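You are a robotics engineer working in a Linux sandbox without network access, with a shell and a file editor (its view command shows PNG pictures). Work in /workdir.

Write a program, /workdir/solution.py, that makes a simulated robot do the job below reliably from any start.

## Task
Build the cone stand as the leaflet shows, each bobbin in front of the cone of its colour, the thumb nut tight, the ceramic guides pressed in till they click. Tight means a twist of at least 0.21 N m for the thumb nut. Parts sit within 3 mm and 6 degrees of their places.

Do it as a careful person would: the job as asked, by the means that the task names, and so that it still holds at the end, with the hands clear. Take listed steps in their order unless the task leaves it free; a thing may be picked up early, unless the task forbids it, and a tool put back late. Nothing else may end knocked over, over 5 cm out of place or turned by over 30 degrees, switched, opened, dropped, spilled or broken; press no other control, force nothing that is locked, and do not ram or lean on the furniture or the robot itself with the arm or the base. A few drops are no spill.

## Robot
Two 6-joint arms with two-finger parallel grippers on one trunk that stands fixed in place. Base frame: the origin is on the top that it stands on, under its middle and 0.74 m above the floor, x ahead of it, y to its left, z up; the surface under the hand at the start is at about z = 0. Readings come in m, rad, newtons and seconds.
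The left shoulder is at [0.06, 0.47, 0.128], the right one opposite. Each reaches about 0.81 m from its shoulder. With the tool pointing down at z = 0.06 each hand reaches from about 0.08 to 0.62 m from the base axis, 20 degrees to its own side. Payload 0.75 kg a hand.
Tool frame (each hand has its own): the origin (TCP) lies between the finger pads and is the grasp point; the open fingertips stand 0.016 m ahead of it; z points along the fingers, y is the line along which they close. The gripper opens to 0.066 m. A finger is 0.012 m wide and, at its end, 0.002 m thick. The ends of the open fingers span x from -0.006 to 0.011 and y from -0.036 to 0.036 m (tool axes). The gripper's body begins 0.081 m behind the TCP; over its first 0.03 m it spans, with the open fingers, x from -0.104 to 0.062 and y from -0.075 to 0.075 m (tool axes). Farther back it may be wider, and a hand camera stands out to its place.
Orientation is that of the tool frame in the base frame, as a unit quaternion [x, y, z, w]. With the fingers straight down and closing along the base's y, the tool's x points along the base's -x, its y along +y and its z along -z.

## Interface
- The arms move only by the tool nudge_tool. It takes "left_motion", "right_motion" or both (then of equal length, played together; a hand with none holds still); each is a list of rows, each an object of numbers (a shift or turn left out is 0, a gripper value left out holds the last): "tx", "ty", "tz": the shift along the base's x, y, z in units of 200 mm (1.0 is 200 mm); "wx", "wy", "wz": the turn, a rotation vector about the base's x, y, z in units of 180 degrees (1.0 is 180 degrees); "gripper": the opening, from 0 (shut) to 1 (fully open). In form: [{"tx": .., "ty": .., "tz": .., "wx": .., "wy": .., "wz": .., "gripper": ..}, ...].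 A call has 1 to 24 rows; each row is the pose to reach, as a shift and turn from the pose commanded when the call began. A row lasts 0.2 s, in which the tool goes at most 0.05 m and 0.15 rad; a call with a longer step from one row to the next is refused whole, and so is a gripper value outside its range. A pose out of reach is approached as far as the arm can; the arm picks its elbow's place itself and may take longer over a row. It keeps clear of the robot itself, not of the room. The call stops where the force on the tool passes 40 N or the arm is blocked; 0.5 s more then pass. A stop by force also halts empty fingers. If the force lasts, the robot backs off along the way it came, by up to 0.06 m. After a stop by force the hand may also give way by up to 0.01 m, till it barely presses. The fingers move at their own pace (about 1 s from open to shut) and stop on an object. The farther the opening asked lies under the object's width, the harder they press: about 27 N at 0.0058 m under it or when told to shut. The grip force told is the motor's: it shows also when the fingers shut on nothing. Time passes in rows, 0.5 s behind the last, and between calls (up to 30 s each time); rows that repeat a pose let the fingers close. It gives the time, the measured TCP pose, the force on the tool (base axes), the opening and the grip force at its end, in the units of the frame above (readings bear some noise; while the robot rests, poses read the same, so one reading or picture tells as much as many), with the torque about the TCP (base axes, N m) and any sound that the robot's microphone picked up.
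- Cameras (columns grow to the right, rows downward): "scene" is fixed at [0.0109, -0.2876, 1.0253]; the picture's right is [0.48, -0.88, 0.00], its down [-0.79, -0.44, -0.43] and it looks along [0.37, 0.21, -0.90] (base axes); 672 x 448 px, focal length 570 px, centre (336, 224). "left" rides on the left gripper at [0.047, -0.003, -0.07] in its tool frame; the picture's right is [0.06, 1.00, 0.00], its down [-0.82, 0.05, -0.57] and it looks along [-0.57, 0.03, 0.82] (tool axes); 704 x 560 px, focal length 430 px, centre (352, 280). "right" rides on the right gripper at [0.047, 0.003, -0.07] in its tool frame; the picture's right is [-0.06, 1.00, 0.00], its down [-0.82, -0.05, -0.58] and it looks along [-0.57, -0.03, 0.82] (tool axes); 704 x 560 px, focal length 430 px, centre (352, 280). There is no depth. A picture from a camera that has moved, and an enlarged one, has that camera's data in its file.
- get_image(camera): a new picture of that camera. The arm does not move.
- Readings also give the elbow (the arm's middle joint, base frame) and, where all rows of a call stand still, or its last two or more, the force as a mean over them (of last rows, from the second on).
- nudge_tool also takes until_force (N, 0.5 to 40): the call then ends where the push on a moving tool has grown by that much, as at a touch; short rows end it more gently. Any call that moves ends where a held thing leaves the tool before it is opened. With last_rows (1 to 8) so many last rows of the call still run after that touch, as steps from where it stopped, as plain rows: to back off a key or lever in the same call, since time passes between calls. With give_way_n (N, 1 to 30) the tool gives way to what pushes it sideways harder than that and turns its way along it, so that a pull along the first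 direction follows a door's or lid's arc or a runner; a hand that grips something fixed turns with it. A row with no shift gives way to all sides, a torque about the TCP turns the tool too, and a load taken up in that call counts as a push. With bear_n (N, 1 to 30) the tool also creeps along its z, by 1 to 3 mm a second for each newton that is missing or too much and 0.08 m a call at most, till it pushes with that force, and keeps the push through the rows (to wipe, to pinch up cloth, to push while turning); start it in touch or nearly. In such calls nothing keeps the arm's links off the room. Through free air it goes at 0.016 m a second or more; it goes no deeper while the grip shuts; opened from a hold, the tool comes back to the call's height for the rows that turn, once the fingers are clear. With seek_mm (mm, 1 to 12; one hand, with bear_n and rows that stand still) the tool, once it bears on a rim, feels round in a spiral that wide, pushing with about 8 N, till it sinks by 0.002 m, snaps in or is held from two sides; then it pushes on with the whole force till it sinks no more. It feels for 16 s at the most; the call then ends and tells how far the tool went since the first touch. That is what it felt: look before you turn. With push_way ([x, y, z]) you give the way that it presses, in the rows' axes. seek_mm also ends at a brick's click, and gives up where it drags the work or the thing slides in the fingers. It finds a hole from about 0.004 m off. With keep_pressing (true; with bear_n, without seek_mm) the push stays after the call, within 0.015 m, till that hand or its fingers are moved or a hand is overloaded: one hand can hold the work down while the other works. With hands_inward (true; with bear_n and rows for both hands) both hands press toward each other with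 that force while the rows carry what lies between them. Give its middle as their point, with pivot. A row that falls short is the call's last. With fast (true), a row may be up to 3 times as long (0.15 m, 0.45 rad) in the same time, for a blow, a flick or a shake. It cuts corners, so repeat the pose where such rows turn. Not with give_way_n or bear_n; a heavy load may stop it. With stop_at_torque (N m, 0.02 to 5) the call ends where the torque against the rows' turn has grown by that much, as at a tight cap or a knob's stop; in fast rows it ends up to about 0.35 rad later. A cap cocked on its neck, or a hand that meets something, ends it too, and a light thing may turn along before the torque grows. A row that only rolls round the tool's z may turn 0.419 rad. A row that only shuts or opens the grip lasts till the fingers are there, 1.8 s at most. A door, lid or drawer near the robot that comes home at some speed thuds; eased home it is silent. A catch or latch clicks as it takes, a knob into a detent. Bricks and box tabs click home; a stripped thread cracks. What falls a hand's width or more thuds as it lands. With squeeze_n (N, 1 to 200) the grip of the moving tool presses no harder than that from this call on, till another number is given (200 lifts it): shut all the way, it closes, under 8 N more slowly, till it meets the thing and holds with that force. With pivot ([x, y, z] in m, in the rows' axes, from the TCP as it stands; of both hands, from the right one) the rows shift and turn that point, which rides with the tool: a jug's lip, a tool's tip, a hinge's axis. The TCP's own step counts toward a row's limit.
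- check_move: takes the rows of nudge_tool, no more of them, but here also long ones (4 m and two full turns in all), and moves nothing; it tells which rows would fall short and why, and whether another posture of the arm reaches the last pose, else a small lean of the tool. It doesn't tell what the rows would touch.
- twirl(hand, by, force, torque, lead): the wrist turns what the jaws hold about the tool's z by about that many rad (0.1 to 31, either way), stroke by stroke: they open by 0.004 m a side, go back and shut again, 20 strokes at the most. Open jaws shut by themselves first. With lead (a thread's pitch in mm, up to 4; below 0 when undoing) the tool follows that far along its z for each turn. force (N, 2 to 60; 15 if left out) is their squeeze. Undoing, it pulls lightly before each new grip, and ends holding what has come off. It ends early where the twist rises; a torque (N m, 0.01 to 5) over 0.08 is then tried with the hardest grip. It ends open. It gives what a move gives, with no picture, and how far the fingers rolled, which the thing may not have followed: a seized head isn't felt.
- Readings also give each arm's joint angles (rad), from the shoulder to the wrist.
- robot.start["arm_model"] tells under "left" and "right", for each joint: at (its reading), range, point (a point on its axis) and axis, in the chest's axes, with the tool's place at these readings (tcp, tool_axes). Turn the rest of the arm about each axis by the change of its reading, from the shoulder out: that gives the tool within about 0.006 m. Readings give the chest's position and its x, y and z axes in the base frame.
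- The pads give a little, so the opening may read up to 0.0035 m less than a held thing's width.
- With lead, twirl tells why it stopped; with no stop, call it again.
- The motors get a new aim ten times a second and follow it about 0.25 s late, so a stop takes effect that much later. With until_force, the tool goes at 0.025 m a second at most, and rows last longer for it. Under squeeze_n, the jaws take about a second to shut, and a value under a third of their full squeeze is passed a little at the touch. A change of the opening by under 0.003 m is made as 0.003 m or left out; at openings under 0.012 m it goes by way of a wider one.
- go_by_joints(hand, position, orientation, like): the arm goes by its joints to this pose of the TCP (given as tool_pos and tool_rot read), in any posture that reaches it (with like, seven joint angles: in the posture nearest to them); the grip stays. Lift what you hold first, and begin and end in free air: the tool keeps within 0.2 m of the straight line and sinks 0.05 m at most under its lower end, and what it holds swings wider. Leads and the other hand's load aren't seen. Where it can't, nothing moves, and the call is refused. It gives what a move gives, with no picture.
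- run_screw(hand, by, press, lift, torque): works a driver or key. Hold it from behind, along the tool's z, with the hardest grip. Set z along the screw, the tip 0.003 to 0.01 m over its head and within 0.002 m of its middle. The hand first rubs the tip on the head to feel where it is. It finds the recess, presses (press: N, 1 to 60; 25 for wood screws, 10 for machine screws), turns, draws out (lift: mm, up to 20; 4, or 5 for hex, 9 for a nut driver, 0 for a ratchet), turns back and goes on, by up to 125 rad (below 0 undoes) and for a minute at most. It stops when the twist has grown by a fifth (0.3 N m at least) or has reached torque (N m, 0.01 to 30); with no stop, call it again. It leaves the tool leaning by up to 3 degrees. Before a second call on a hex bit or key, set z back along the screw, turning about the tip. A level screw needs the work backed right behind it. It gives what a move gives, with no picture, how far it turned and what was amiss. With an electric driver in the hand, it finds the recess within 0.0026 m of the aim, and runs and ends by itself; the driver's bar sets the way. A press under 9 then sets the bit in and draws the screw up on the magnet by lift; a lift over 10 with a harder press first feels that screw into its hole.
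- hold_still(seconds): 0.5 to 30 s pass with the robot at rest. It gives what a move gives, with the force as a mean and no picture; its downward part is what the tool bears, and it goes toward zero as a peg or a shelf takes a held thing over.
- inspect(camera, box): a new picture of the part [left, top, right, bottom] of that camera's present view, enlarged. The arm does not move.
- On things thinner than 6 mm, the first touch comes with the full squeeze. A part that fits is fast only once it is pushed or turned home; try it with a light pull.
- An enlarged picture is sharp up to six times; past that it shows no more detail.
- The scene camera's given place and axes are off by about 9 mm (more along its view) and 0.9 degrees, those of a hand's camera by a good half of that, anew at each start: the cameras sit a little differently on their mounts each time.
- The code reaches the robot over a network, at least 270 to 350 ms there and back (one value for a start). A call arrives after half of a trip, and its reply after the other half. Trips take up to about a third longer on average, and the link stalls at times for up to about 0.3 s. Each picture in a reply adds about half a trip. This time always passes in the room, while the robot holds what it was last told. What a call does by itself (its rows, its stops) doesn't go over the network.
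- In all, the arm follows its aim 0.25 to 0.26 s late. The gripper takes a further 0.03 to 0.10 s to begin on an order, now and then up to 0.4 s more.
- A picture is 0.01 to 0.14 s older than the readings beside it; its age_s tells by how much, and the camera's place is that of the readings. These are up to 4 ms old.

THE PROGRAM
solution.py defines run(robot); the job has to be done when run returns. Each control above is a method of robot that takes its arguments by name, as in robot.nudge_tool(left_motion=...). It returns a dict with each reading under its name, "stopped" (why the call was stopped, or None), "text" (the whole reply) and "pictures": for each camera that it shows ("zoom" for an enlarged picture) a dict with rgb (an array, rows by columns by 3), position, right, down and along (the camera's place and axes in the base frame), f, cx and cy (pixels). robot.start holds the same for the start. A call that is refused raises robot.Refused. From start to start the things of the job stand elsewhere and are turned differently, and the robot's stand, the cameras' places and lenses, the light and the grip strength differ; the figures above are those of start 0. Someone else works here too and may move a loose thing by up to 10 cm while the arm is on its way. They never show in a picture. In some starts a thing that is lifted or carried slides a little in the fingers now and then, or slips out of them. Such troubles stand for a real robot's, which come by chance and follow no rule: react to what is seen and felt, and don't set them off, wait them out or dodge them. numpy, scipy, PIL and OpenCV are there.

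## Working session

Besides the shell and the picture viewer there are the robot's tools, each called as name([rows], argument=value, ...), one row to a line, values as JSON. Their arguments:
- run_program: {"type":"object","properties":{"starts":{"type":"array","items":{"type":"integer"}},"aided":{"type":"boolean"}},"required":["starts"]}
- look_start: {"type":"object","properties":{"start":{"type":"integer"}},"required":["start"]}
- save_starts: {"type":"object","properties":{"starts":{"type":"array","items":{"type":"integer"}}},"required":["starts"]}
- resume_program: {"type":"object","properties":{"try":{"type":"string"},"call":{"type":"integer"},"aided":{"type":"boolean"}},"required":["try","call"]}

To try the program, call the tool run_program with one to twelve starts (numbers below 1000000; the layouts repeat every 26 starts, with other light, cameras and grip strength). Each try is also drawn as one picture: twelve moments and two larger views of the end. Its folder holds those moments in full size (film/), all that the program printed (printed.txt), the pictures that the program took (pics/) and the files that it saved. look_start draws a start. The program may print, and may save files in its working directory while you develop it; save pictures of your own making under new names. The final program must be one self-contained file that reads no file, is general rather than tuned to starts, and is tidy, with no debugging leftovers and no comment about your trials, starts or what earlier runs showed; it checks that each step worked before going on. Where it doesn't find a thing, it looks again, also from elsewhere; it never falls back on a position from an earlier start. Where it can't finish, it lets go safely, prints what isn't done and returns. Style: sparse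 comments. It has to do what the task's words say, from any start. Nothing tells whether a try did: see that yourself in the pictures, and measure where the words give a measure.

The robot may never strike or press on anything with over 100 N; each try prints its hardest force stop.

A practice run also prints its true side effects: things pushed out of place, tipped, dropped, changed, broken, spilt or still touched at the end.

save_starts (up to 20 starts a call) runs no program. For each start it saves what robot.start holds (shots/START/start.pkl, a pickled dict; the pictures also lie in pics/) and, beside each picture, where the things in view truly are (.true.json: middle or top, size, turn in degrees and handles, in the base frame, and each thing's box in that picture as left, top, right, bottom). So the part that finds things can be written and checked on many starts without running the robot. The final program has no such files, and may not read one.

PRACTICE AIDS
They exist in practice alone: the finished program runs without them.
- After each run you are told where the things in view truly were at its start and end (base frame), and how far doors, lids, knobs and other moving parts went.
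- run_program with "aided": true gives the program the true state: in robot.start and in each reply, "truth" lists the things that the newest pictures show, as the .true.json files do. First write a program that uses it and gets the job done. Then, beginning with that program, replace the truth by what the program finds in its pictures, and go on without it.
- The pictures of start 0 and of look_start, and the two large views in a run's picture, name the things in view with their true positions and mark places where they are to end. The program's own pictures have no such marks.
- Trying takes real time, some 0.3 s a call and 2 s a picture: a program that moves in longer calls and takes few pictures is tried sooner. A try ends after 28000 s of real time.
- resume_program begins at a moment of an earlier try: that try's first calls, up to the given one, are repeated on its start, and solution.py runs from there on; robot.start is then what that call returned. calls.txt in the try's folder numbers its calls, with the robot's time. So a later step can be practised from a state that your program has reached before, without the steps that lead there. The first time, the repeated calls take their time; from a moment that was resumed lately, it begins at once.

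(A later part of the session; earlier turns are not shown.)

run_program(starts=[106,109,110,111,112,116,120,123,125,126,128,114])

```text
start 106: the program ran to its end; ended at 1247 s after 634 calls; force stops 0; side effects: none; picture: runs/025_start106/film.png
truly, at the start (base frame, m): cone stand base middle [0.367, -0.016, 0.021], turned 22.0 degrees; square mast middle [0.439, -0.385, 0.121], turned -96.0 degrees; spindle middle [0.355, 0.14, 0.062], turned 90.0 degrees; cone dish middle [0.355, 0.315, 0.015], turned 90.0 degrees; felt pad middle [0.273, 0.212, 0.02], turned 90.0 degrees; cone holder middle [0.274, 0.391, 0.011], turned -33.0 degrees; brown thread cone middle [0.44, 0.225, 0.05], turned 90.0 degrees; large brown bobbin middle [0.363, -0.392, 0.015], turned 84.0 degrees; spindle middle [0.435, 0.14, 0.062], turned 90.0 degrees; cone dish middle [0.355, 0.225, 0.015], turned 90.0 degrees; felt pad middle [0.273, 0.134, 0.02], turned 90.0 degrees; cone holder middle [0.277, 0.278, 0.027], turned 90.0 degrees; blue thread cone middle [0.44, 0.315, 0.05], turned 90.0 degrees; large blue bobbin middle [0.355, -0.324, 0.015], turned -10.0 degrees; guide arm middle [0.297, -0.3, 0.022], turned -96.0 degrees; thick washer middle [0.442, -0.31, 0.019], turned 84.0 degrees
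truly, at the end (base frame, m): cone stand base middle [0.219, -0.079, 0.021], turned 20.0 degrees; square mast middle [0.215, -0.07, 0.126], turned 20.0 degrees; cone dish middle [0.279, -0.046, 0.037], turned 103.0 degrees; felt pad middle [0.279, -0.046, 0.039], turned 132.0 degrees; brown thread cone middle [0.152, -0.093, 0.083], turned -2.0 degrees; large brown bobbin middle [0.21, -0.13, 0.02], turned 17.0 degrees; spindle middle [0.28, -0.046, 0.067], turned 57.0 degrees; cone dish middle [0.152, -0.094, 0.037], turned -2.0 degrees; felt pad middle [0.152, -0.094, 0.039], turned 9.0 degrees; blue thread cone middle [0.28, -0.047, 0.083], turned 91.0 degrees; large blue bobbin middle [0.259, -0.113, 0.02], turned 48.0 degrees; guide arm middle [0.215, -0.07, 0.218], turned -163.0 degrees; thick washer middle [0.215, -0.07, 0.225], turned 115.0 degrees; thumb nut middle [0.215, -0.07, 0.236], turned -3.0 degrees; ceramic thread guide middle [0.28, -0.05, 0.224], turned 107.0 degrees; ceramic thread guide middle [0.15, -0.09, 0.224], turned 102.0 degrees
[152] the spindle does not go in; trying again
[560] twist 0.34
[634] The cone stand is built.

start 109: the program ran to its end; ended at 1610 s after 717 calls; force stops 0; side effects: none; picture: runs/025_start109/film.png
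truly, at the start (base frame, m): cone stand base middle [0.357, -0.152, 0.021], turned 6.0 degrees; square mast middle [0.424, -0.476, 0.121], turned -91.0 degrees; spindle middle [0.355, 0.04, 0.062], turned 90.0 degrees; cone dish middle [0.355, 0.215, 0.015], turned 90.0 degrees; felt pad middle [0.273, 0.112, 0.02], turned 90.0 degrees; cone holder middle [0.28, 0.196, 0.027], turned 34.0 degrees; brown thread cone middle [0.44, 0.125, 0.05], turned 90.0 degrees; large brown bobbin middle [0.349, -0.489, 0.015], turned 89.0 degrees; cone dish middle [0.355, 0.125, 0.015], turned 90.0 degrees; felt pad middle [0.273, 0.034, 0.02], turned 90.0 degrees; blue thread cone middle [0.44, 0.215, 0.05], turned 90.0 degrees; large blue bobbin middle [0.35, -0.434, 0.015], turned 89.0 degrees; guide arm middle [0.275, -0.402, 0.022], turned -91.0 degrees; thick washer middle [0.421, -0.401, 0.019], turned 89.0 degrees; thumb nut middle [0.422, -0.331, 0.018], turned 89.0 degrees; ceramic thread guide middle [0.352, -0.324, 0.019], turned 89.0 degrees
truly, at the end (base frame, m): cone stand base middle [0.239, -0.091, 0.021], turned 7.0 degrees; square mast middle [0.237, -0.081, 0.126], turned 7.0 degrees; cone dish middle [0.305, -0.073, 0.037], turned -56.0 degrees; felt pad middle [0.305, -0.073, 0.039], turned 138.0 degrees; brown thread cone middle [0.17, -0.089, 0.083], turned 73.0 degrees; large brown bobbin middle [0.218, -0.139, 0.02], turned -89.0 degrees; spindle middle [0.305, -0.073, 0.067], turned 69.0 degrees; cone dish middle [0.171, -0.089, 0.037], turned 4.0 degrees; felt pad middle [0.17, -0.089, 0.039], turned 78.0 degrees; cone holder middle [0.305, -0.073, 0.06], turned -11.0 degrees; blue thread cone middle [0.306, -0.071, 0.083], turned 4.0 degrees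; large blue bobbin middle [0.269, -0.133, 0.02], turned 140.0 degrees; guide arm middle [0.237, -0.081, 0.218], turned -175.0 degrees; thick washer middle [0.237, -0.082, 0.225], turned 81.0 degrees; thumb nut middle [0.237, -0.081, 0.236], turned 123.0 degrees; ceramic thread guide middle [0.305, -0.075, 0.224], turned 120.0 degrees
[642] twist 0.29
[717] The cone stand is built.

start 110: the program ran to its end; ended at 1269 s after 603 calls; force stops 0; side effects: none; picture: runs/025_start110/film.png
truly, at the start (base frame, m): cone stand base middle [0.337, -0.045, 0.021], turned 20.0 degrees; square mast middle [0.449, -0.396, 0.121], turned -90.0 degrees; spindle middle [0.333, 0.124, 0.062], turned 83.0 degrees; cone dish middle [0.353, 0.298, 0.015], turned 83.0 degrees; felt pad middle [0.26, 0.205, 0.02], turned 83.0 degrees; cone holder middle [0.293, 0.371, 0.011], turned -5.0 degrees; brown thread cone middle [0.427, 0.199, 0.05], turned 83.0 degrees; large brown bobbin middle [0.374, -0.411, 0.015], turned 90.0 degrees; spindle middle [0.412, 0.115, 0.062], turned 83.0 degrees; cone dish middle [0.343, 0.209, 0.015], turned 83.0 degrees; felt pad middle [0.251, 0.128, 0.02], turned 83.0 degrees; cone holder middle [0.282, 0.302, 0.027], turned -102.0 degrees; blue thread cone middle [0.438, 0.288, 0.05], turned 83.0 degrees; large blue bobbin middle [0.363, -0.339, 0.015], turned 136.0 degrees; guide arm middle [0.298, -0.326, 0.022], turned -90.0 degrees; thick washer middle [0.443, -0.321, 0.019], turned 90.0 degrees
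truly, at the end (base frame, m): cone stand base middle [0.225, -0.081, 0.021], turned 18.0 degrees; square mast middle [0.222, -0.071, 0.126], turned 19.0 degrees; cone dish middle [0.286, -0.05, 0.037], turned -33.0 degrees; felt pad middle [0.286, -0.05, 0.039], turned 9.0 degrees; brown thread cone middle [0.157, -0.093, 0.083], turned 5.0 degrees; large brown bobbin middle [0.215, -0.132, 0.02], turned 12.0 degrees; spindle middle [0.287, -0.05, 0.067], turned 57.0 degrees; cone dish middle [0.157, -0.093, 0.037], turned -12.0 degrees; blue thread cone middle [0.286, -0.051, 0.083], turned -1.0 degrees; large blue bobbin middle [0.264, -0.115, 0.02], turned 94.0 degrees; guide arm middle [0.222, -0.071, 0.218], turned -166.0 degrees; thick washer middle [0.222, -0.071, 0.225], turned 105.0 degrees; thumb nut middle [0.222, -0.071, 0.236], turned 92.0 degrees; ceramic thread guide middle [0.288, -0.054, 0.224], turned 111.0 degrees; ceramic thread guide middle [0.156, -0.088, 0.224], turned 8.0 degrees; flannel middle [0.298, 0.498, 0.017], its own corners [[0.316, 0.486, 0.001], [0.221, 0.517, 0.001], [0.353, 0.424, 0.025], [0.426, 0.439, 0.005]], 25% lying open
[345] the cone does not show where it should be; trying again
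[520] twist 0.27
[603] The cone stand is built.

start 111: the program ran to its end; ended at 2852 s after 739 calls; force stops 0; side effects: none; picture: runs/025_start111/film.png
truly, at the start (base frame, m): cone stand base middle [0.341, -0.158, 0.021], turned 93.0 degrees; square mast middle [0.422, -0.505, 0.121], turned -94.0 degrees; spindle middle [0.355, 0.04, 0.062], turned 90.0 degrees; cone dish middle [0.355, 0.215, 0.015], turned 90.0 degrees; felt pad middle [0.273, 0.112, 0.02], turned 90.0 degrees; cone holder middle [0.251, 0.252, 0.027], turned 26.0 degrees; brown thread cone middle [0.44, 0.125, 0.05], turned 90.0 degrees; large brown bobbin middle [0.346, -0.515, 0.015], turned 86.0 degrees; spindle middle [0.435, 0.04, 0.062], turned 90.0 degrees; cone dish middle [0.355, 0.125, 0.015], turned 90.0 degrees; felt pad middle [0.273, 0.034, 0.02], turned 90.0 degrees; cone holder middle [0.277, 0.178, 0.027], turned 90.0 degrees; blue thread cone middle [0.44, 0.215, 0.05], turned 90.0 degrees; large blue bobbin middle [0.334, -0.458, 0.015], turned -147.0 degrees; guide arm middle [0.277, -0.425, 0.022], turned -94.0 degrees; thick washer middle [0.422, -0.43, 0.019], turned 86.0 degrees
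truly, at the end (base frame, m): cone stand base middle [0.189, -0.061, 0.021], turned 113.0 degrees; square mast middle [0.18, -0.065, 0.126], turned 23.0 degrees; cone dish middle [0.154, -0.002, 0.037], turned 44.0 degrees; felt pad middle [0.154, -0.001, 0.039], turned 70.0 degrees; brown thread cone middle [0.207, -0.126, 0.083], turned 7.0 degrees; cone dish middle [0.206, -0.127, 0.037], turned -10.0 degrees; felt pad middle [0.206, -0.127, 0.039], turned 114.0 degrees; blue thread cone middle [0.155, -0.002, 0.083], turned 38.0 degrees; large blue bobbin middle [0.22, -0.019, 0.02], turned -95.0 degrees; guide arm middle [0.18, -0.065, 0.219], turned -67.0 degrees; thick washer middle [0.18, -0.064, 0.225], turned -175.0 degrees; ceramic thread guide middle [0.357, -0.35, 0.019], turned 86.0 degrees; ceramic thread guide middle [0.322, -0.402, 0.017], turned -94.0 degrees; flannel middle [0.296, 0.395, 0.021], its own corners [[0.317, 0.385, 0.001], [0.221, 0.417, 0.001], [0.352, 0.322, 0.029], [0.426, 0.338, 0.005]], 25% lying open; mast parts board middle [0.347, -0.43, 0.02], turned -94.0 degrees; spindle parts board middle [0.354, 0.132, 0.016], turned -90.0 degrees
[441] >> nudge_tool None thud
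[444] the nut does not show where it should be; trying again
[448] the nut does not show where it should be; trying again
[456] the fingers closed to 0 mm on the nut; trying again
[458] the fingers closed to 0 mm on the nut; trying again
[526] the nut does not show where it should be; trying again
[549] the nut does not show where it should be; trying again
[570] the nut does not show where it should be; trying again
[738] Stopped: the nut is nowhere to be seen
[739] Not done: nut 1 is not fitted; guide 1 is not fitted; guide 2 is not fitted

start 112: the program ran to its end; ended at 1318 s after 654 calls; force stops 0; side effects: none; picture: runs/025_start112/film.png
truly, at the start (base frame, m): cone stand base middle [0.318, -0.109, 0.021], turned -89.0 degrees; square mast middle [0.428, -0.453, 0.121], turned -94.0 degrees; spindle middle [0.355, 0.09, 0.062], turned 90.0 degrees; cone dish middle [0.357, 0.298, 0.015], turned -176.0 degrees; felt pad middle [0.273, 0.162, 0.02], turned 90.0 degrees; cone holder middle [0.262, 0.34, 0.011], turned 177.0 degrees; brown thread cone middle [0.44, 0.175, 0.05], turned 90.0 degrees; large brown bobbin middle [0.352, -0.462, 0.015], turned 86.0 degrees; spindle middle [0.435, 0.09, 0.062], turned 90.0 degrees; cone dish middle [0.355, 0.175, 0.015], turned 90.0 degrees; felt pad middle [0.273, 0.084, 0.02], turned 90.0 degrees; cone holder middle [0.265, 0.252, 0.027], turned -104.0 degrees; blue thread cone middle [0.44, 0.265, 0.05], turned 90.0 degrees; large blue bobbin middle [0.356, -0.408, 0.015], turned 86.0 degrees; guide arm middle [0.283, -0.372, 0.022], turned -94.0 degrees; thick washer middle [0.428, -0.378, 0.019], turned 86.0 degrees
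truly, at the end (base frame, m): cone stand base middle [0.188, -0.055, 0.021], turned -69.0 degrees; square mast middle [0.198, -0.051, 0.126], turned 20.0 degrees; cone dish middle [0.221, -0.115, 0.037], turned -159.0 degrees; cone holder middle [0.221, -0.115, 0.06], turned -20.0 degrees; brown thread cone middle [0.173, 0.013, 0.083], turned 49.0 degrees; large brown bobbin middle [0.137, -0.046, 0.02], turned 114.0 degrees; spindle middle [0.222, -0.115, 0.067], turned 44.0 degrees; cone dish middle [0.174, 0.012, 0.037], turned 61.0 degrees; blue thread cone middle [0.221, -0.115, 0.083], turned 2.0 degrees; large blue bobbin middle [0.155, -0.095, 0.02], turned 154.0 degrees; guide arm middle [0.197, -0.051, 0.218], turned -71.0 degrees; thick washer middle [0.197, -0.051, 0.225], turned 147.0 degrees; thumb nut middle [0.198, -0.051, 0.236], turned 80.0 degrees; ceramic thread guide middle [0.219, -0.115, 0.224], turned -148.0 degrees; ceramic thread guide middle [0.176, 0.013, 0.224], turned 31.0 degrees; flannel middle [0.296, 0.445, 0.017], its own corners [[0.317, 0.435, 0.001], [0.218, 0.462, 0.001], [0.353, 0.374, 0.028], [0.426, 0.388, 0.005]], 25% lying open
[580] twist 0.25
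[654] The cone stand is built.

start 116: the program ran to its end; ended at 1343 s after 659 calls; force stops 0; side effects: none; picture: runs/025_start116/film.png
truly, at the start (base frame, m): cone stand base middle [0.361, -0.199, 0.021], turned 173.0 degrees; square mast middle [0.449, -0.505, 0.121], turned -89.0 degrees; spindle middle [0.344, 0.042, 0.062], turned 84.0 degrees; cone dish middle [0.362, 0.216, 0.015], turned 84.0 degrees; felt pad middle [0.27, 0.122, 0.02], turned 84.0 degrees; cone holder middle [0.287, 0.244, 0.027], turned 84.0 degrees; brown thread cone middle [0.437, 0.118, 0.05], turned 84.0 degrees; large brown bobbin middle [0.374, -0.521, 0.015], turned 91.0 degrees; spindle middle [0.423, 0.034, 0.062], turned 84.0 degrees; cone dish middle [0.353, 0.127, 0.015], turned 84.0 degrees; felt pad middle [0.261, 0.045, 0.02], turned 84.0 degrees; cone holder middle [0.281, 0.187, 0.027], turned 84.0 degrees; large blue bobbin middle [0.373, -0.466, 0.015], turned 91.0 degrees; guide arm middle [0.298, -0.437, 0.022], turned -89.0 degrees; thick washer middle [0.443, -0.43, 0.019], turned 91.0 degrees; thumb nut middle [0.441, -0.36, 0.018], turned 91.0 degrees
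truly, at the end (base frame, m): cone stand base middle [0.227, -0.075, 0.021], turned 171.0 degrees; square mast middle [0.226, -0.085, 0.126], turned -9.0 degrees; cone dish middle [0.158, -0.075, 0.037], turned -10.0 degrees; felt pad middle [0.158, -0.075, 0.039], turned 98.0 degrees; brown thread cone middle [0.29, -0.095, 0.083], turned 91.0 degrees; spindle middle [0.158, -0.074, 0.067], turned 51.0 degrees; cone dish middle [0.293, -0.095, 0.037], turned 5.0 degrees; felt pad middle [0.293, -0.095, 0.039], turned 34.0 degrees; blue thread cone middle [0.157, -0.073, 0.083], turned -163.0 degrees; large blue bobbin middle [0.208, -0.027, 0.02], turned -144.0 degrees; guide arm middle [0.225, -0.085, 0.218], turned 171.0 degrees; thumb nut middle [0.226, -0.085, 0.236], turned 88.0 degrees; ceramic thread guide middle [0.158, -0.075, 0.224], turned 146.0 degrees; ceramic thread guide middle [0.293, -0.096, 0.224], turned 142.0 degrees; flannel middle [0.296, 0.395, 0.021], its own corners [[0.317, 0.385, 0.001], [0.221, 0.417, 0.001], [0.352, 0.322, 0.029], [0.426, 0.338, 0.005]], 25% lying open; mast parts board middle [0.363, -0.436, 0.02], turned -89.0 degrees
[98] the bobbin does not show where it should be; trying again
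[102] the bobbin does not show where it should be; trying again
[425] the mast does not show where it should be; trying again
[569] twist 0.29
[629] the base does not show where it should be; trying again
[659] The cone stand is built.

start 120: the program ran to its end; ended at 1809 s after 935 calls; force stops 0; side effects: none; picture: runs/025_start120/film.png
truly, at the start (base frame, m): cone stand base middle [0.319, -0.08, 0.021], turned -156.0 degrees; square mast middle [0.429, -0.401, 0.121], turned -87.0 degrees; spindle middle [0.33, 0.126, 0.062], turned 81.0 degrees; cone dish middle [0.357, 0.299, 0.015], turned 81.0 degrees; felt pad middle [0.26, 0.21, 0.02], turned 81.0 degrees; cone holder middle [0.268, 0.369, 0.022], turned 106.0 degrees; brown thread cone middle [0.427, 0.197, 0.05], turned 81.0 degrees; large brown bobbin middle [0.355, -0.42, 0.015], turned 93.0 degrees; spindle middle [0.409, 0.114, 0.062], turned 81.0 degrees; cone dish middle [0.343, 0.21, 0.015], turned 81.0 degrees; felt pad middle [0.248, 0.133, 0.02], turned 81.0 degrees; cone holder middle [0.257, 0.277, 0.027], turned -132.0 degrees; blue thread cone middle [0.441, 0.286, 0.05], turned 81.0 degrees; large blue bobbin middle [0.336, -0.351, 0.015], turned 118.0 degrees; guide arm middle [0.276, -0.339, 0.022], turned -87.0 degrees; thick washer middle [0.421, -0.327, 0.019], turned 93.0 degrees
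truly, at the end (base frame, m): cone stand base middle [0.23, -0.062, 0.021], turned -159.0 degrees; square mast middle [0.234, -0.071, 0.126], turned 21.0 degrees; cone dish middle [0.17, -0.096, 0.037], turned -30.0 degrees; felt pad middle [0.17, -0.096, 0.039], turned 114.0 degrees; brown thread cone middle [0.296, -0.046, 0.083], turned 5.0 degrees; large brown bobbin middle [0.238, -0.01, 0.02], turned 94.0 degrees; spindle middle [0.17, -0.096, 0.067], turned -69.0 degrees; cone dish middle [0.297, -0.046, 0.037], turned -14.0 degrees; felt pad middle [0.297, -0.047, 0.039], turned 12.0 degrees; blue thread cone middle [0.169, -0.095, 0.083], turned -29.0 degrees; large blue bobbin middle [0.19, -0.029, 0.02], turned -179.0 degrees; guide arm middle [0.233, -0.071, 0.218], turned -159.0 degrees; thick washer middle [0.233, -0.071, 0.225], turned 81.0 degrees; thumb nut middle [0.234, -0.071, 0.236], turned 105.0 degrees; ceramic thread guide middle [0.17, -0.095, 0.224], turned 152.0 degrees; flannel middle [0.296, 0.495, 0.021], its own corners [[0.317, 0.485, 0.001], [0.221, 0.517, 0.001], [0.352, 0.422, 0.029], [0.426, 0.438, 0.005]], 25% lying open
[179] the spindle does not go in; trying again
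[223] the spindle does not go in; trying again
[271] the spindle does not go in; trying again
[316] the spindle does not go in; trying again
[363] the spindle does not go in; trying again
[409] the spindle does not go in; trying again
[828] twist 0.28
[935] The cone stand is built.

start 123: the program ran to its end; ended at 1204 s after 625 calls; force stops 0; side effects: none; picture: runs/025_start123/film.png
truly, at the start (base frame, m): cone stand base middle [0.325, -0.089, 0.021], turned -96.0 degrees; square mast middle [0.431, -0.433, 0.121], turned -85.0 degrees; spindle middle [0.355, 0.09, 0.062], turned 90.0 degrees; cone dish middle [0.355, 0.265, 0.015], turned 90.0 degrees; felt pad middle [0.273, 0.162, 0.02], turned 90.0 degrees; cone holder middle [0.253, 0.334, 0.011], turned -179.0 degrees; brown thread cone middle [0.44, 0.175, 0.05], turned 90.0 degrees; large brown bobbin middle [0.358, -0.455, 0.015], turned 95.0 degrees; spindle middle [0.435, 0.09, 0.062], turned 90.0 degrees; cone dish middle [0.355, 0.175, 0.015], turned 90.0 degrees; felt pad middle [0.273, 0.084, 0.02], turned 90.0 degrees; cone holder middle [0.277, 0.228, 0.027], turned 90.0 degrees; blue thread cone middle [0.44, 0.265, 0.05], turned 90.0 degrees; large blue bobbin middle [0.353, -0.4, 0.015], turned 95.0 degrees; guide arm middle [0.276, -0.377, 0.022], turned -85.0 degrees; thick washer middle [0.419, -0.358, 0.019], turned 95.0 degrees
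truly, at the end (base frame, m): cone stand base middle [0.174, -0.063, 0.021], turned -78.0 degrees; square mast middle [0.184, -0.061, 0.126], turned 12.0 degrees; cone dish middle [0.198, -0.128, 0.037], turned 79.0 degrees; cone holder middle [0.198, -0.129, 0.06], turned -27.0 degrees; brown thread cone middle [0.172, 0.005, 0.083], turned 51.0 degrees; large brown bobbin middle [0.126, -0.047, 0.02], turned -107.0 degrees; spindle middle [0.198, -0.128, 0.067], turned 71.0 degrees; cone dish middle [0.17, 0.005, 0.037], turned 61.0 degrees; felt pad middle [0.17, 0.005, 0.039], turned 68.0 degrees; blue thread cone middle [0.198, -0.129, 0.083], turned 69.0 degrees; large blue bobbin middle [0.136, -0.098, 0.02], turned 63.0 degrees; guide arm middle [0.184, -0.061, 0.218], turned -80.0 degrees; thick washer middle [0.183, -0.061, 0.225], turned 163.0 degrees; thumb nut middle [0.184, -0.061, 0.236], turned 126.0 degrees; ceramic thread guide middle [0.195, -0.128, 0.224], turned 134.0 degrees; ceramic thread guide middle [0.173, 0.006, 0.224], turned -146.0 degrees
[552] twist 0.32
[625] The cone stand is built.

start 125: the program ran to its end; ended at 1481 s after 764 calls; force stops 0; side effects: none; picture: runs/025_start125/film.png
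truly, at the start (base frame, m): cone stand base middle [0.33, -0.055, 0.021], turned 112.0 degrees; square mast middle [0.44, -0.412, 0.121], turned -89.0 degrees; spindle middle [0.355, 0.14, 0.062], turned 90.0 degrees; cone dish middle [0.355, 0.315, 0.015], turned 90.0 degrees; felt pad middle [0.273, 0.212, 0.02], turned 90.0 degrees; cone holder middle [0.277, 0.335, 0.027], turned 90.0 degrees; brown thread cone middle [0.44, 0.225, 0.05], turned 90.0 degrees; large brown bobbin middle [0.374, -0.403, 0.015], turned 177.0 degrees; spindle middle [0.435, 0.14, 0.062], turned 90.0 degrees; cone dish middle [0.355, 0.225, 0.015], turned 90.0 degrees; felt pad middle [0.273, 0.134, 0.02], turned 90.0 degrees; cone holder middle [0.277, 0.278, 0.027], turned 90.0 degrees; blue thread cone middle [0.431, 0.354, 0.05], turned -158.0 degrees; large blue bobbin middle [0.377, -0.36, 0.015], turned 114.0 degrees; guide arm middle [0.288, -0.345, 0.022], turned -89.0 degrees; thick washer middle [0.433, -0.337, 0.019], turned 91.0 degrees
truly, at the end (base frame, m): cone stand base middle [0.218, -0.056, 0.021], turned 110.0 degrees; square mast middle [0.209, -0.06, 0.126], turned -70.0 degrees; cone dish middle [0.186, 0.005, 0.037], turned 23.0 degrees; felt pad middle [0.186, 0.005, 0.039], turned 67.0 degrees; brown thread cone middle [0.233, -0.123, 0.083], turned 13.0 degrees; large brown bobbin middle [0.269, -0.065, 0.02], turned 124.0 degrees; spindle middle [0.186, 0.005, 0.067], turned 61.0 degrees; cone dish middle [0.233, -0.123, 0.037], turned -16.0 degrees; felt pad middle [0.232, -0.123, 0.039], turned 8.0 degrees; blue thread cone middle [0.186, 0.006, 0.083], turned 144.0 degrees; large blue bobbin middle [0.252, -0.016, 0.02], turned 47.0 degrees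; guide arm middle [0.209, -0.06, 0.218], turned -71.0 degrees; thick washer middle [0.209, -0.059, 0.225], turned 130.0 degrees; thumb nut middle [0.209, -0.059, 0.236], turned 163.0 degrees; ceramic thread guide middle [0.186, 0.005, 0.224], turned -136.0 degrees; ceramic thread guide middle [0.231, -0.124, 0.224], turned 121.0 degrees
[77] the bobbin does not show where it should be; trying again
[143] the bobbin does not go in; trying again
[471] the mast does not go in; trying again
[514] the mast does not go in; trying again
[700] twist 0.32
[764] The cone stand is built.

start 126: the program ran to its end; ended at 721 s after 334 calls; force stops 0; side effects: none; picture: runs/025_start126/film.png
truly, at the start (base frame, m): cone stand base middle [0.324, 0.0, 0.021], turned -162.0 degrees; square mast middle [0.438, -0.343, 0.121], turned -85.0 degrees; spindle middle [0.355, 0.19, 0.062], turned 90.0 degrees; cone dish middle [0.355, 0.365, 0.015], turned 90.0 degrees; felt pad middle [0.273, 0.262, 0.02], turned 90.0 degrees; cone holder middle [0.203, 0.398, 0.011], turned 103.0 degrees; brown thread cone middle [0.44, 0.275, 0.05], turned 90.0 degrees; large brown bobbin middle [0.364, -0.364, 0.015], turned 95.0 degrees; spindle middle [0.435, 0.19, 0.062], turned 90.0 degrees; cone dish middle [0.355, 0.275, 0.015], turned 90.0 degrees; felt pad middle [0.273, 0.184, 0.02], turned 90.0 degrees; cone holder middle [0.291, 0.339, 0.027], turned 92.0 degrees; blue thread cone middle [0.44, 0.365, 0.05], turned 90.0 degrees; large blue bobbin middle [0.36, -0.309, 0.015], turned 95.0 degrees; guide arm middle [0.282, -0.286, 0.022], turned -85.0 degrees; thick washer middle [0.426, -0.268, 0.019], turned 95.0 degrees
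truly, at the end (base frame, m): cone stand base middle [0.221, -0.06, 0.021], turned -164.0 degrees; square mast middle [0.436, -0.344, 0.121], turned -85.0 degrees; spindle middle [0.289, -0.051, 0.067], turned 71.0 degrees; cone dish middle [0.158, -0.088, 0.038], turned -45.0 degrees; felt pad middle [0.158, -0.088, 0.039], turned -4.0 degrees; cone holder middle [0.203, 0.398, 0.011], turned 103.0 degrees; brown thread cone middle [0.439, 0.276, 0.05], turned 90.0 degrees; large brown bobbin middle [0.233, -0.009, 0.02], turned 92.0 degrees; spindle middle [0.158, -0.088, 0.067], turned 48.0 degrees; cone dish middle [0.289, -0.051, 0.038], turned -12.0 degrees; felt pad middle [0.289, -0.052, 0.039], turned 14.0 degrees; cone holder middle [0.289, -0.051, 0.06], turned -7.0 degrees; blue thread cone middle [0.439, 0.366, 0.05], turned 90.0 degrees; large blue bobbin middle [0.183, -0.023, 0.02], turned 145.0 degrees; guide arm middle [0.281, -0.286, 0.022], turned -85.0 degrees; thick washer middle [0.425, -0.269, 0.019], turned 95.0 degrees
d): the arm was blocked (arm near the robot's bod None
[319] >> nudge_tool stopped in row 2 (left hand): the arm was blocked (arm near the robot's bod None
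[319] the left hand was stopped on its way: stopped in row 2 (left hand): the arm was blocked (arm near the robot's body); the commanded pose is now the measured one; trying again
[321] >> nudge_tool stopped in row 1 (left hand): the arm was blocked (arm near the robot's bod None
[322] >> nudge_tool stopped in row 2 (left hand): the arm was blocked (arm near the robot's bod None
[322] the left hand was stopped on its way: stopped in row 2 (left hand): the arm was blocked (arm near the robot's body); the commanded pose is now the measured one; trying again
[324] >> nudge_tool stopped in row 1 (left hand): the arm was blocked (arm near the robot's bod None
[325] >> nudge_tool stopped in row 2 (left hand): the arm was blocked (arm near the robot's bod None
[325] the left hand was stopped on its way: stopped in row 2 (left hand): the arm was blocked (arm near the robot's body); the commanded pose is now the measured one; trying again
[327] >> nudge_tool stopped in row 1 (left hand): the arm was blocked (arm near the robot's bod None
[328] >> nudge_tool stopped in row 2 (left hand): the arm was blocked (arm near the robot's bod None
[328] the left hand was stopped on its way: stopped in row 2 (left hand): the arm was blocked (arm near the robot's body); the commanded pose is now the measured one; trying again
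[330] >> nudge_tool stopped in row 1 (left hand): the arm was blocked (arm near the robot's bod None
[331] >> nudge_tool stopped in row 2 (left hand): the arm was blocked (arm near the robot's bod None
[331] the left hand was stopped on its way: stopped in row 2 (left hand): the arm was blocked (arm near the robot's body); the commanded pose is now the measured one; trying again
[333] >> nudge_tool stopped in row 1 (left hand): the arm was blocked (hand on the robot's body None
[333] Stopped: the holder could not be fitted
[334] >> nudge_tool stopped in row 3 (left hand): the arm was blocked (hand on the robot's body None
[334] the left hand was stopped on its way: stopped in row 3 (left hand): the arm was blocked (hand on the robot's body); the commanded pose is now the measured one
[334] Not done: holder 2 is not fitted; cone 1 is not fitted; cone 2 is not fitted; mast 1 is not fitted; guide arm 1 is not fitted; washer 1 is not fitted; nut 1 is not fitted; guide 1 is not fitted; guide 2 is not fitted

start 128: the program ran to its end; ended at 1441 s after 640 calls; force stops 0; side effects: none; picture: runs/025_start128/film.png
truly, at the start (base frame, m): cone stand base middle [0.362, -0.158, 0.021], turned 160.0 degrees; square mast middle [0.465, -0.477, 0.121], turned -86.0 degrees; spindle middle [0.355, 0.04, 0.062], turned 90.0 degrees; cone dish middle [0.355, 0.215, 0.015], turned 90.0 degrees; felt pad middle [0.273, 0.112, 0.02], turned 90.0 degrees; cone holder middle [0.277, 0.235, 0.027], turned 90.0 degrees; brown thread cone middle [0.44, 0.125, 0.05], turned 90.0 degrees; large brown bobbin middle [0.392, -0.498, 0.015], turned 94.0 degrees; spindle middle [0.435, 0.04, 0.062], turned 90.0 degrees; cone dish middle [0.355, 0.125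, 0.015], turned 90.0 degrees; felt pad middle [0.273, 0.034, 0.02], turned 90.0 degrees; cone holder middle [0.204, 0.243, 0.011], turned -113.0 degrees; blue thread cone middle [0.44, 0.215, 0.05], turned 90.0 degrees; large blue bobbin middle [0.388, -0.443, 0.015], turned 94.0 degrees; guide arm middle [0.311, -0.419, 0.022], turned -86.0 degrees; thick washer middle [0.455, -0.403, 0.019], turned 94.0 degrees
truly, at the end (base frame, m): cone stand base middle [0.225, -0.081, 0.021], turned 175.0 degrees; square mast middle [0.225, -0.091, 0.126], turned -5.0 degrees; cone dish middle [0.157, -0.085, 0.037], turned -63.0 degrees; felt pad middle [0.157, -0.084, 0.039], turned 13.0 degrees; cone holder middle [0.157, -0.085, 0.06], turned -16.0 degrees; brown thread cone middle [0.293, -0.096, 0.083], turned 25.0 degrees; large brown bobbin middle [0.255, -0.038, 0.02], turned -73.0 degrees; spindle middle [0.157, -0.085, 0.067], turned 55.0 degrees; cone dish middle [0.293, -0.097, 0.037], turned -20.0 degrees; felt pad middle [0.293, -0.097, 0.039], turned 132.0 degrees; cone holder middle [0.293, -0.097, 0.06], turned 55.0 degrees; blue thread cone middle [0.158, -0.083, 0.083], turned -6.0 degrees; large blue bobbin middle [0.203, -0.034, 0.02], turned 145.0 degrees; guide arm middle [0.225, -0.091, 0.218], turned 172.0 degrees; thick washer middle [0.225, -0.092, 0.225], turned 98.0 degrees; thumb nut middle [0.225, -0.091, 0.236], turned 84.0 degrees
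[538] twist 0.33
[640] The cone stand is built.

start 114: the program ran to its end; ended at 1401 s after 669 calls; force stops 0; side effects: none; picture: runs/025_start114/film.png
truly, at the start (base frame, m): cone stand base middle [0.321, -0.152, 0.021], turned -99.0 degrees; square mast middle [0.449, -0.509, 0.121], turned -91.0 degrees; spindle middle [0.355, 0.04, 0.062], turned 90.0 degrees; cone dish middle [0.355, 0.215, 0.015], turned 90.0 degrees; felt pad middle [0.273, 0.112, 0.02], turned 90.0 degrees; cone holder middle [0.277, 0.235, 0.027], turned 90.0 degrees; brown thread cone middle [0.44, 0.125, 0.05], turned 90.0 degrees; large brown bobbin middle [0.373, -0.522, 0.015], turned 89.0 degrees; spindle middle [0.435, 0.04, 0.062], turned 90.0 degrees; cone dish middle [0.355, 0.125, 0.015], turned 90.0 degrees; felt pad middle [0.273, 0.034, 0.02], turned 90.0 degrees; cone holder middle [0.277, 0.178, 0.027], turned 90.0 degrees; blue thread cone middle [0.44, 0.215, 0.05], turned 90.0 degrees; large blue bobbin middle [0.387, -0.457, 0.015], turned 24.0 degrees; guide arm middle [0.3, -0.436, 0.022], turned -91.0 degrees; thick washer middle [0.445, -0.434, 0.019], turned 89.0 degrees
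truly, at the end (base frame, m): cone stand base middle [0.168, -0.061, 0.021], turned -80.0 degrees; square mast middle [0.178, -0.059, 0.126], turned 10.0 degrees; cone dish middle [0.19, -0.126, 0.037], turned -31.0 degrees; brown thread cone middle [0.167, 0.007, 0.083], turned 51.0 degrees; large brown bobbin middle [0.119, -0.043, 0.02], turned -120.0 degrees; spindle middle [0.19, -0.126, 0.067], turned 17.0 degrees; cone dish middle [0.166, 0.007, 0.037], turned 58.0 degrees; felt pad middle [0.166, 0.008, 0.039], turned 73.0 degrees; blue thread cone middle [0.19, -0.124, 0.083], turned -2.0 degrees; large blue bobbin middle [0.128, -0.095, 0.02], turned 115.0 degrees; guide arm middle [0.178, -0.059, 0.218], turned -82.0 degrees; thumb nut middle [0.178, -0.059, 0.236], turned -27.0 degrees; ceramic thread guide middle [0.187, -0.126, 0.224], turned 141.0 degrees; ceramic thread guide middle [0.169, 0.009, 0.224], turned -127.0 degrees; flannel middle [0.296, 0.395, 0.021], its own corners [[0.317, 0.385, 0.001], [0.221, 0.417, 0.001], [0.352, 0.322, 0.029], [0.426, 0.338, 0.005]], 25% lying open; mast parts board middle [0.368, -0.437, 0.02], turned -91.0 degrees
[66] the bobbin does not show where it should be; trying again
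[583] twist 0.32
[669] The cone stand is built.
```

```bash
cd /workdir && wc -l src/*.py && ls runs | tail -20
```

```text
   288 src/a_geom.py
   134 src/b_parts.py
   105 src/c_belief.py
   286 src/d_vision.py
   269 src/e_arm.py
   236 src/f_eyes.py
   123 src/g_hands.py
   111 src/h_find.py
   175 src/i_plan.py
   253 src/j_handle.py
   298 src/k_job.py
  2278 total
022_start13
023_start13
024_start28
024_start31
024_start33
024_start39
024_start42
024_start50
025_start106
025_start109
025_start110
025_start111
025_start112
025_start114
025_start116
025_start120
025_start123
025_start125
025_start126
025_start128
```

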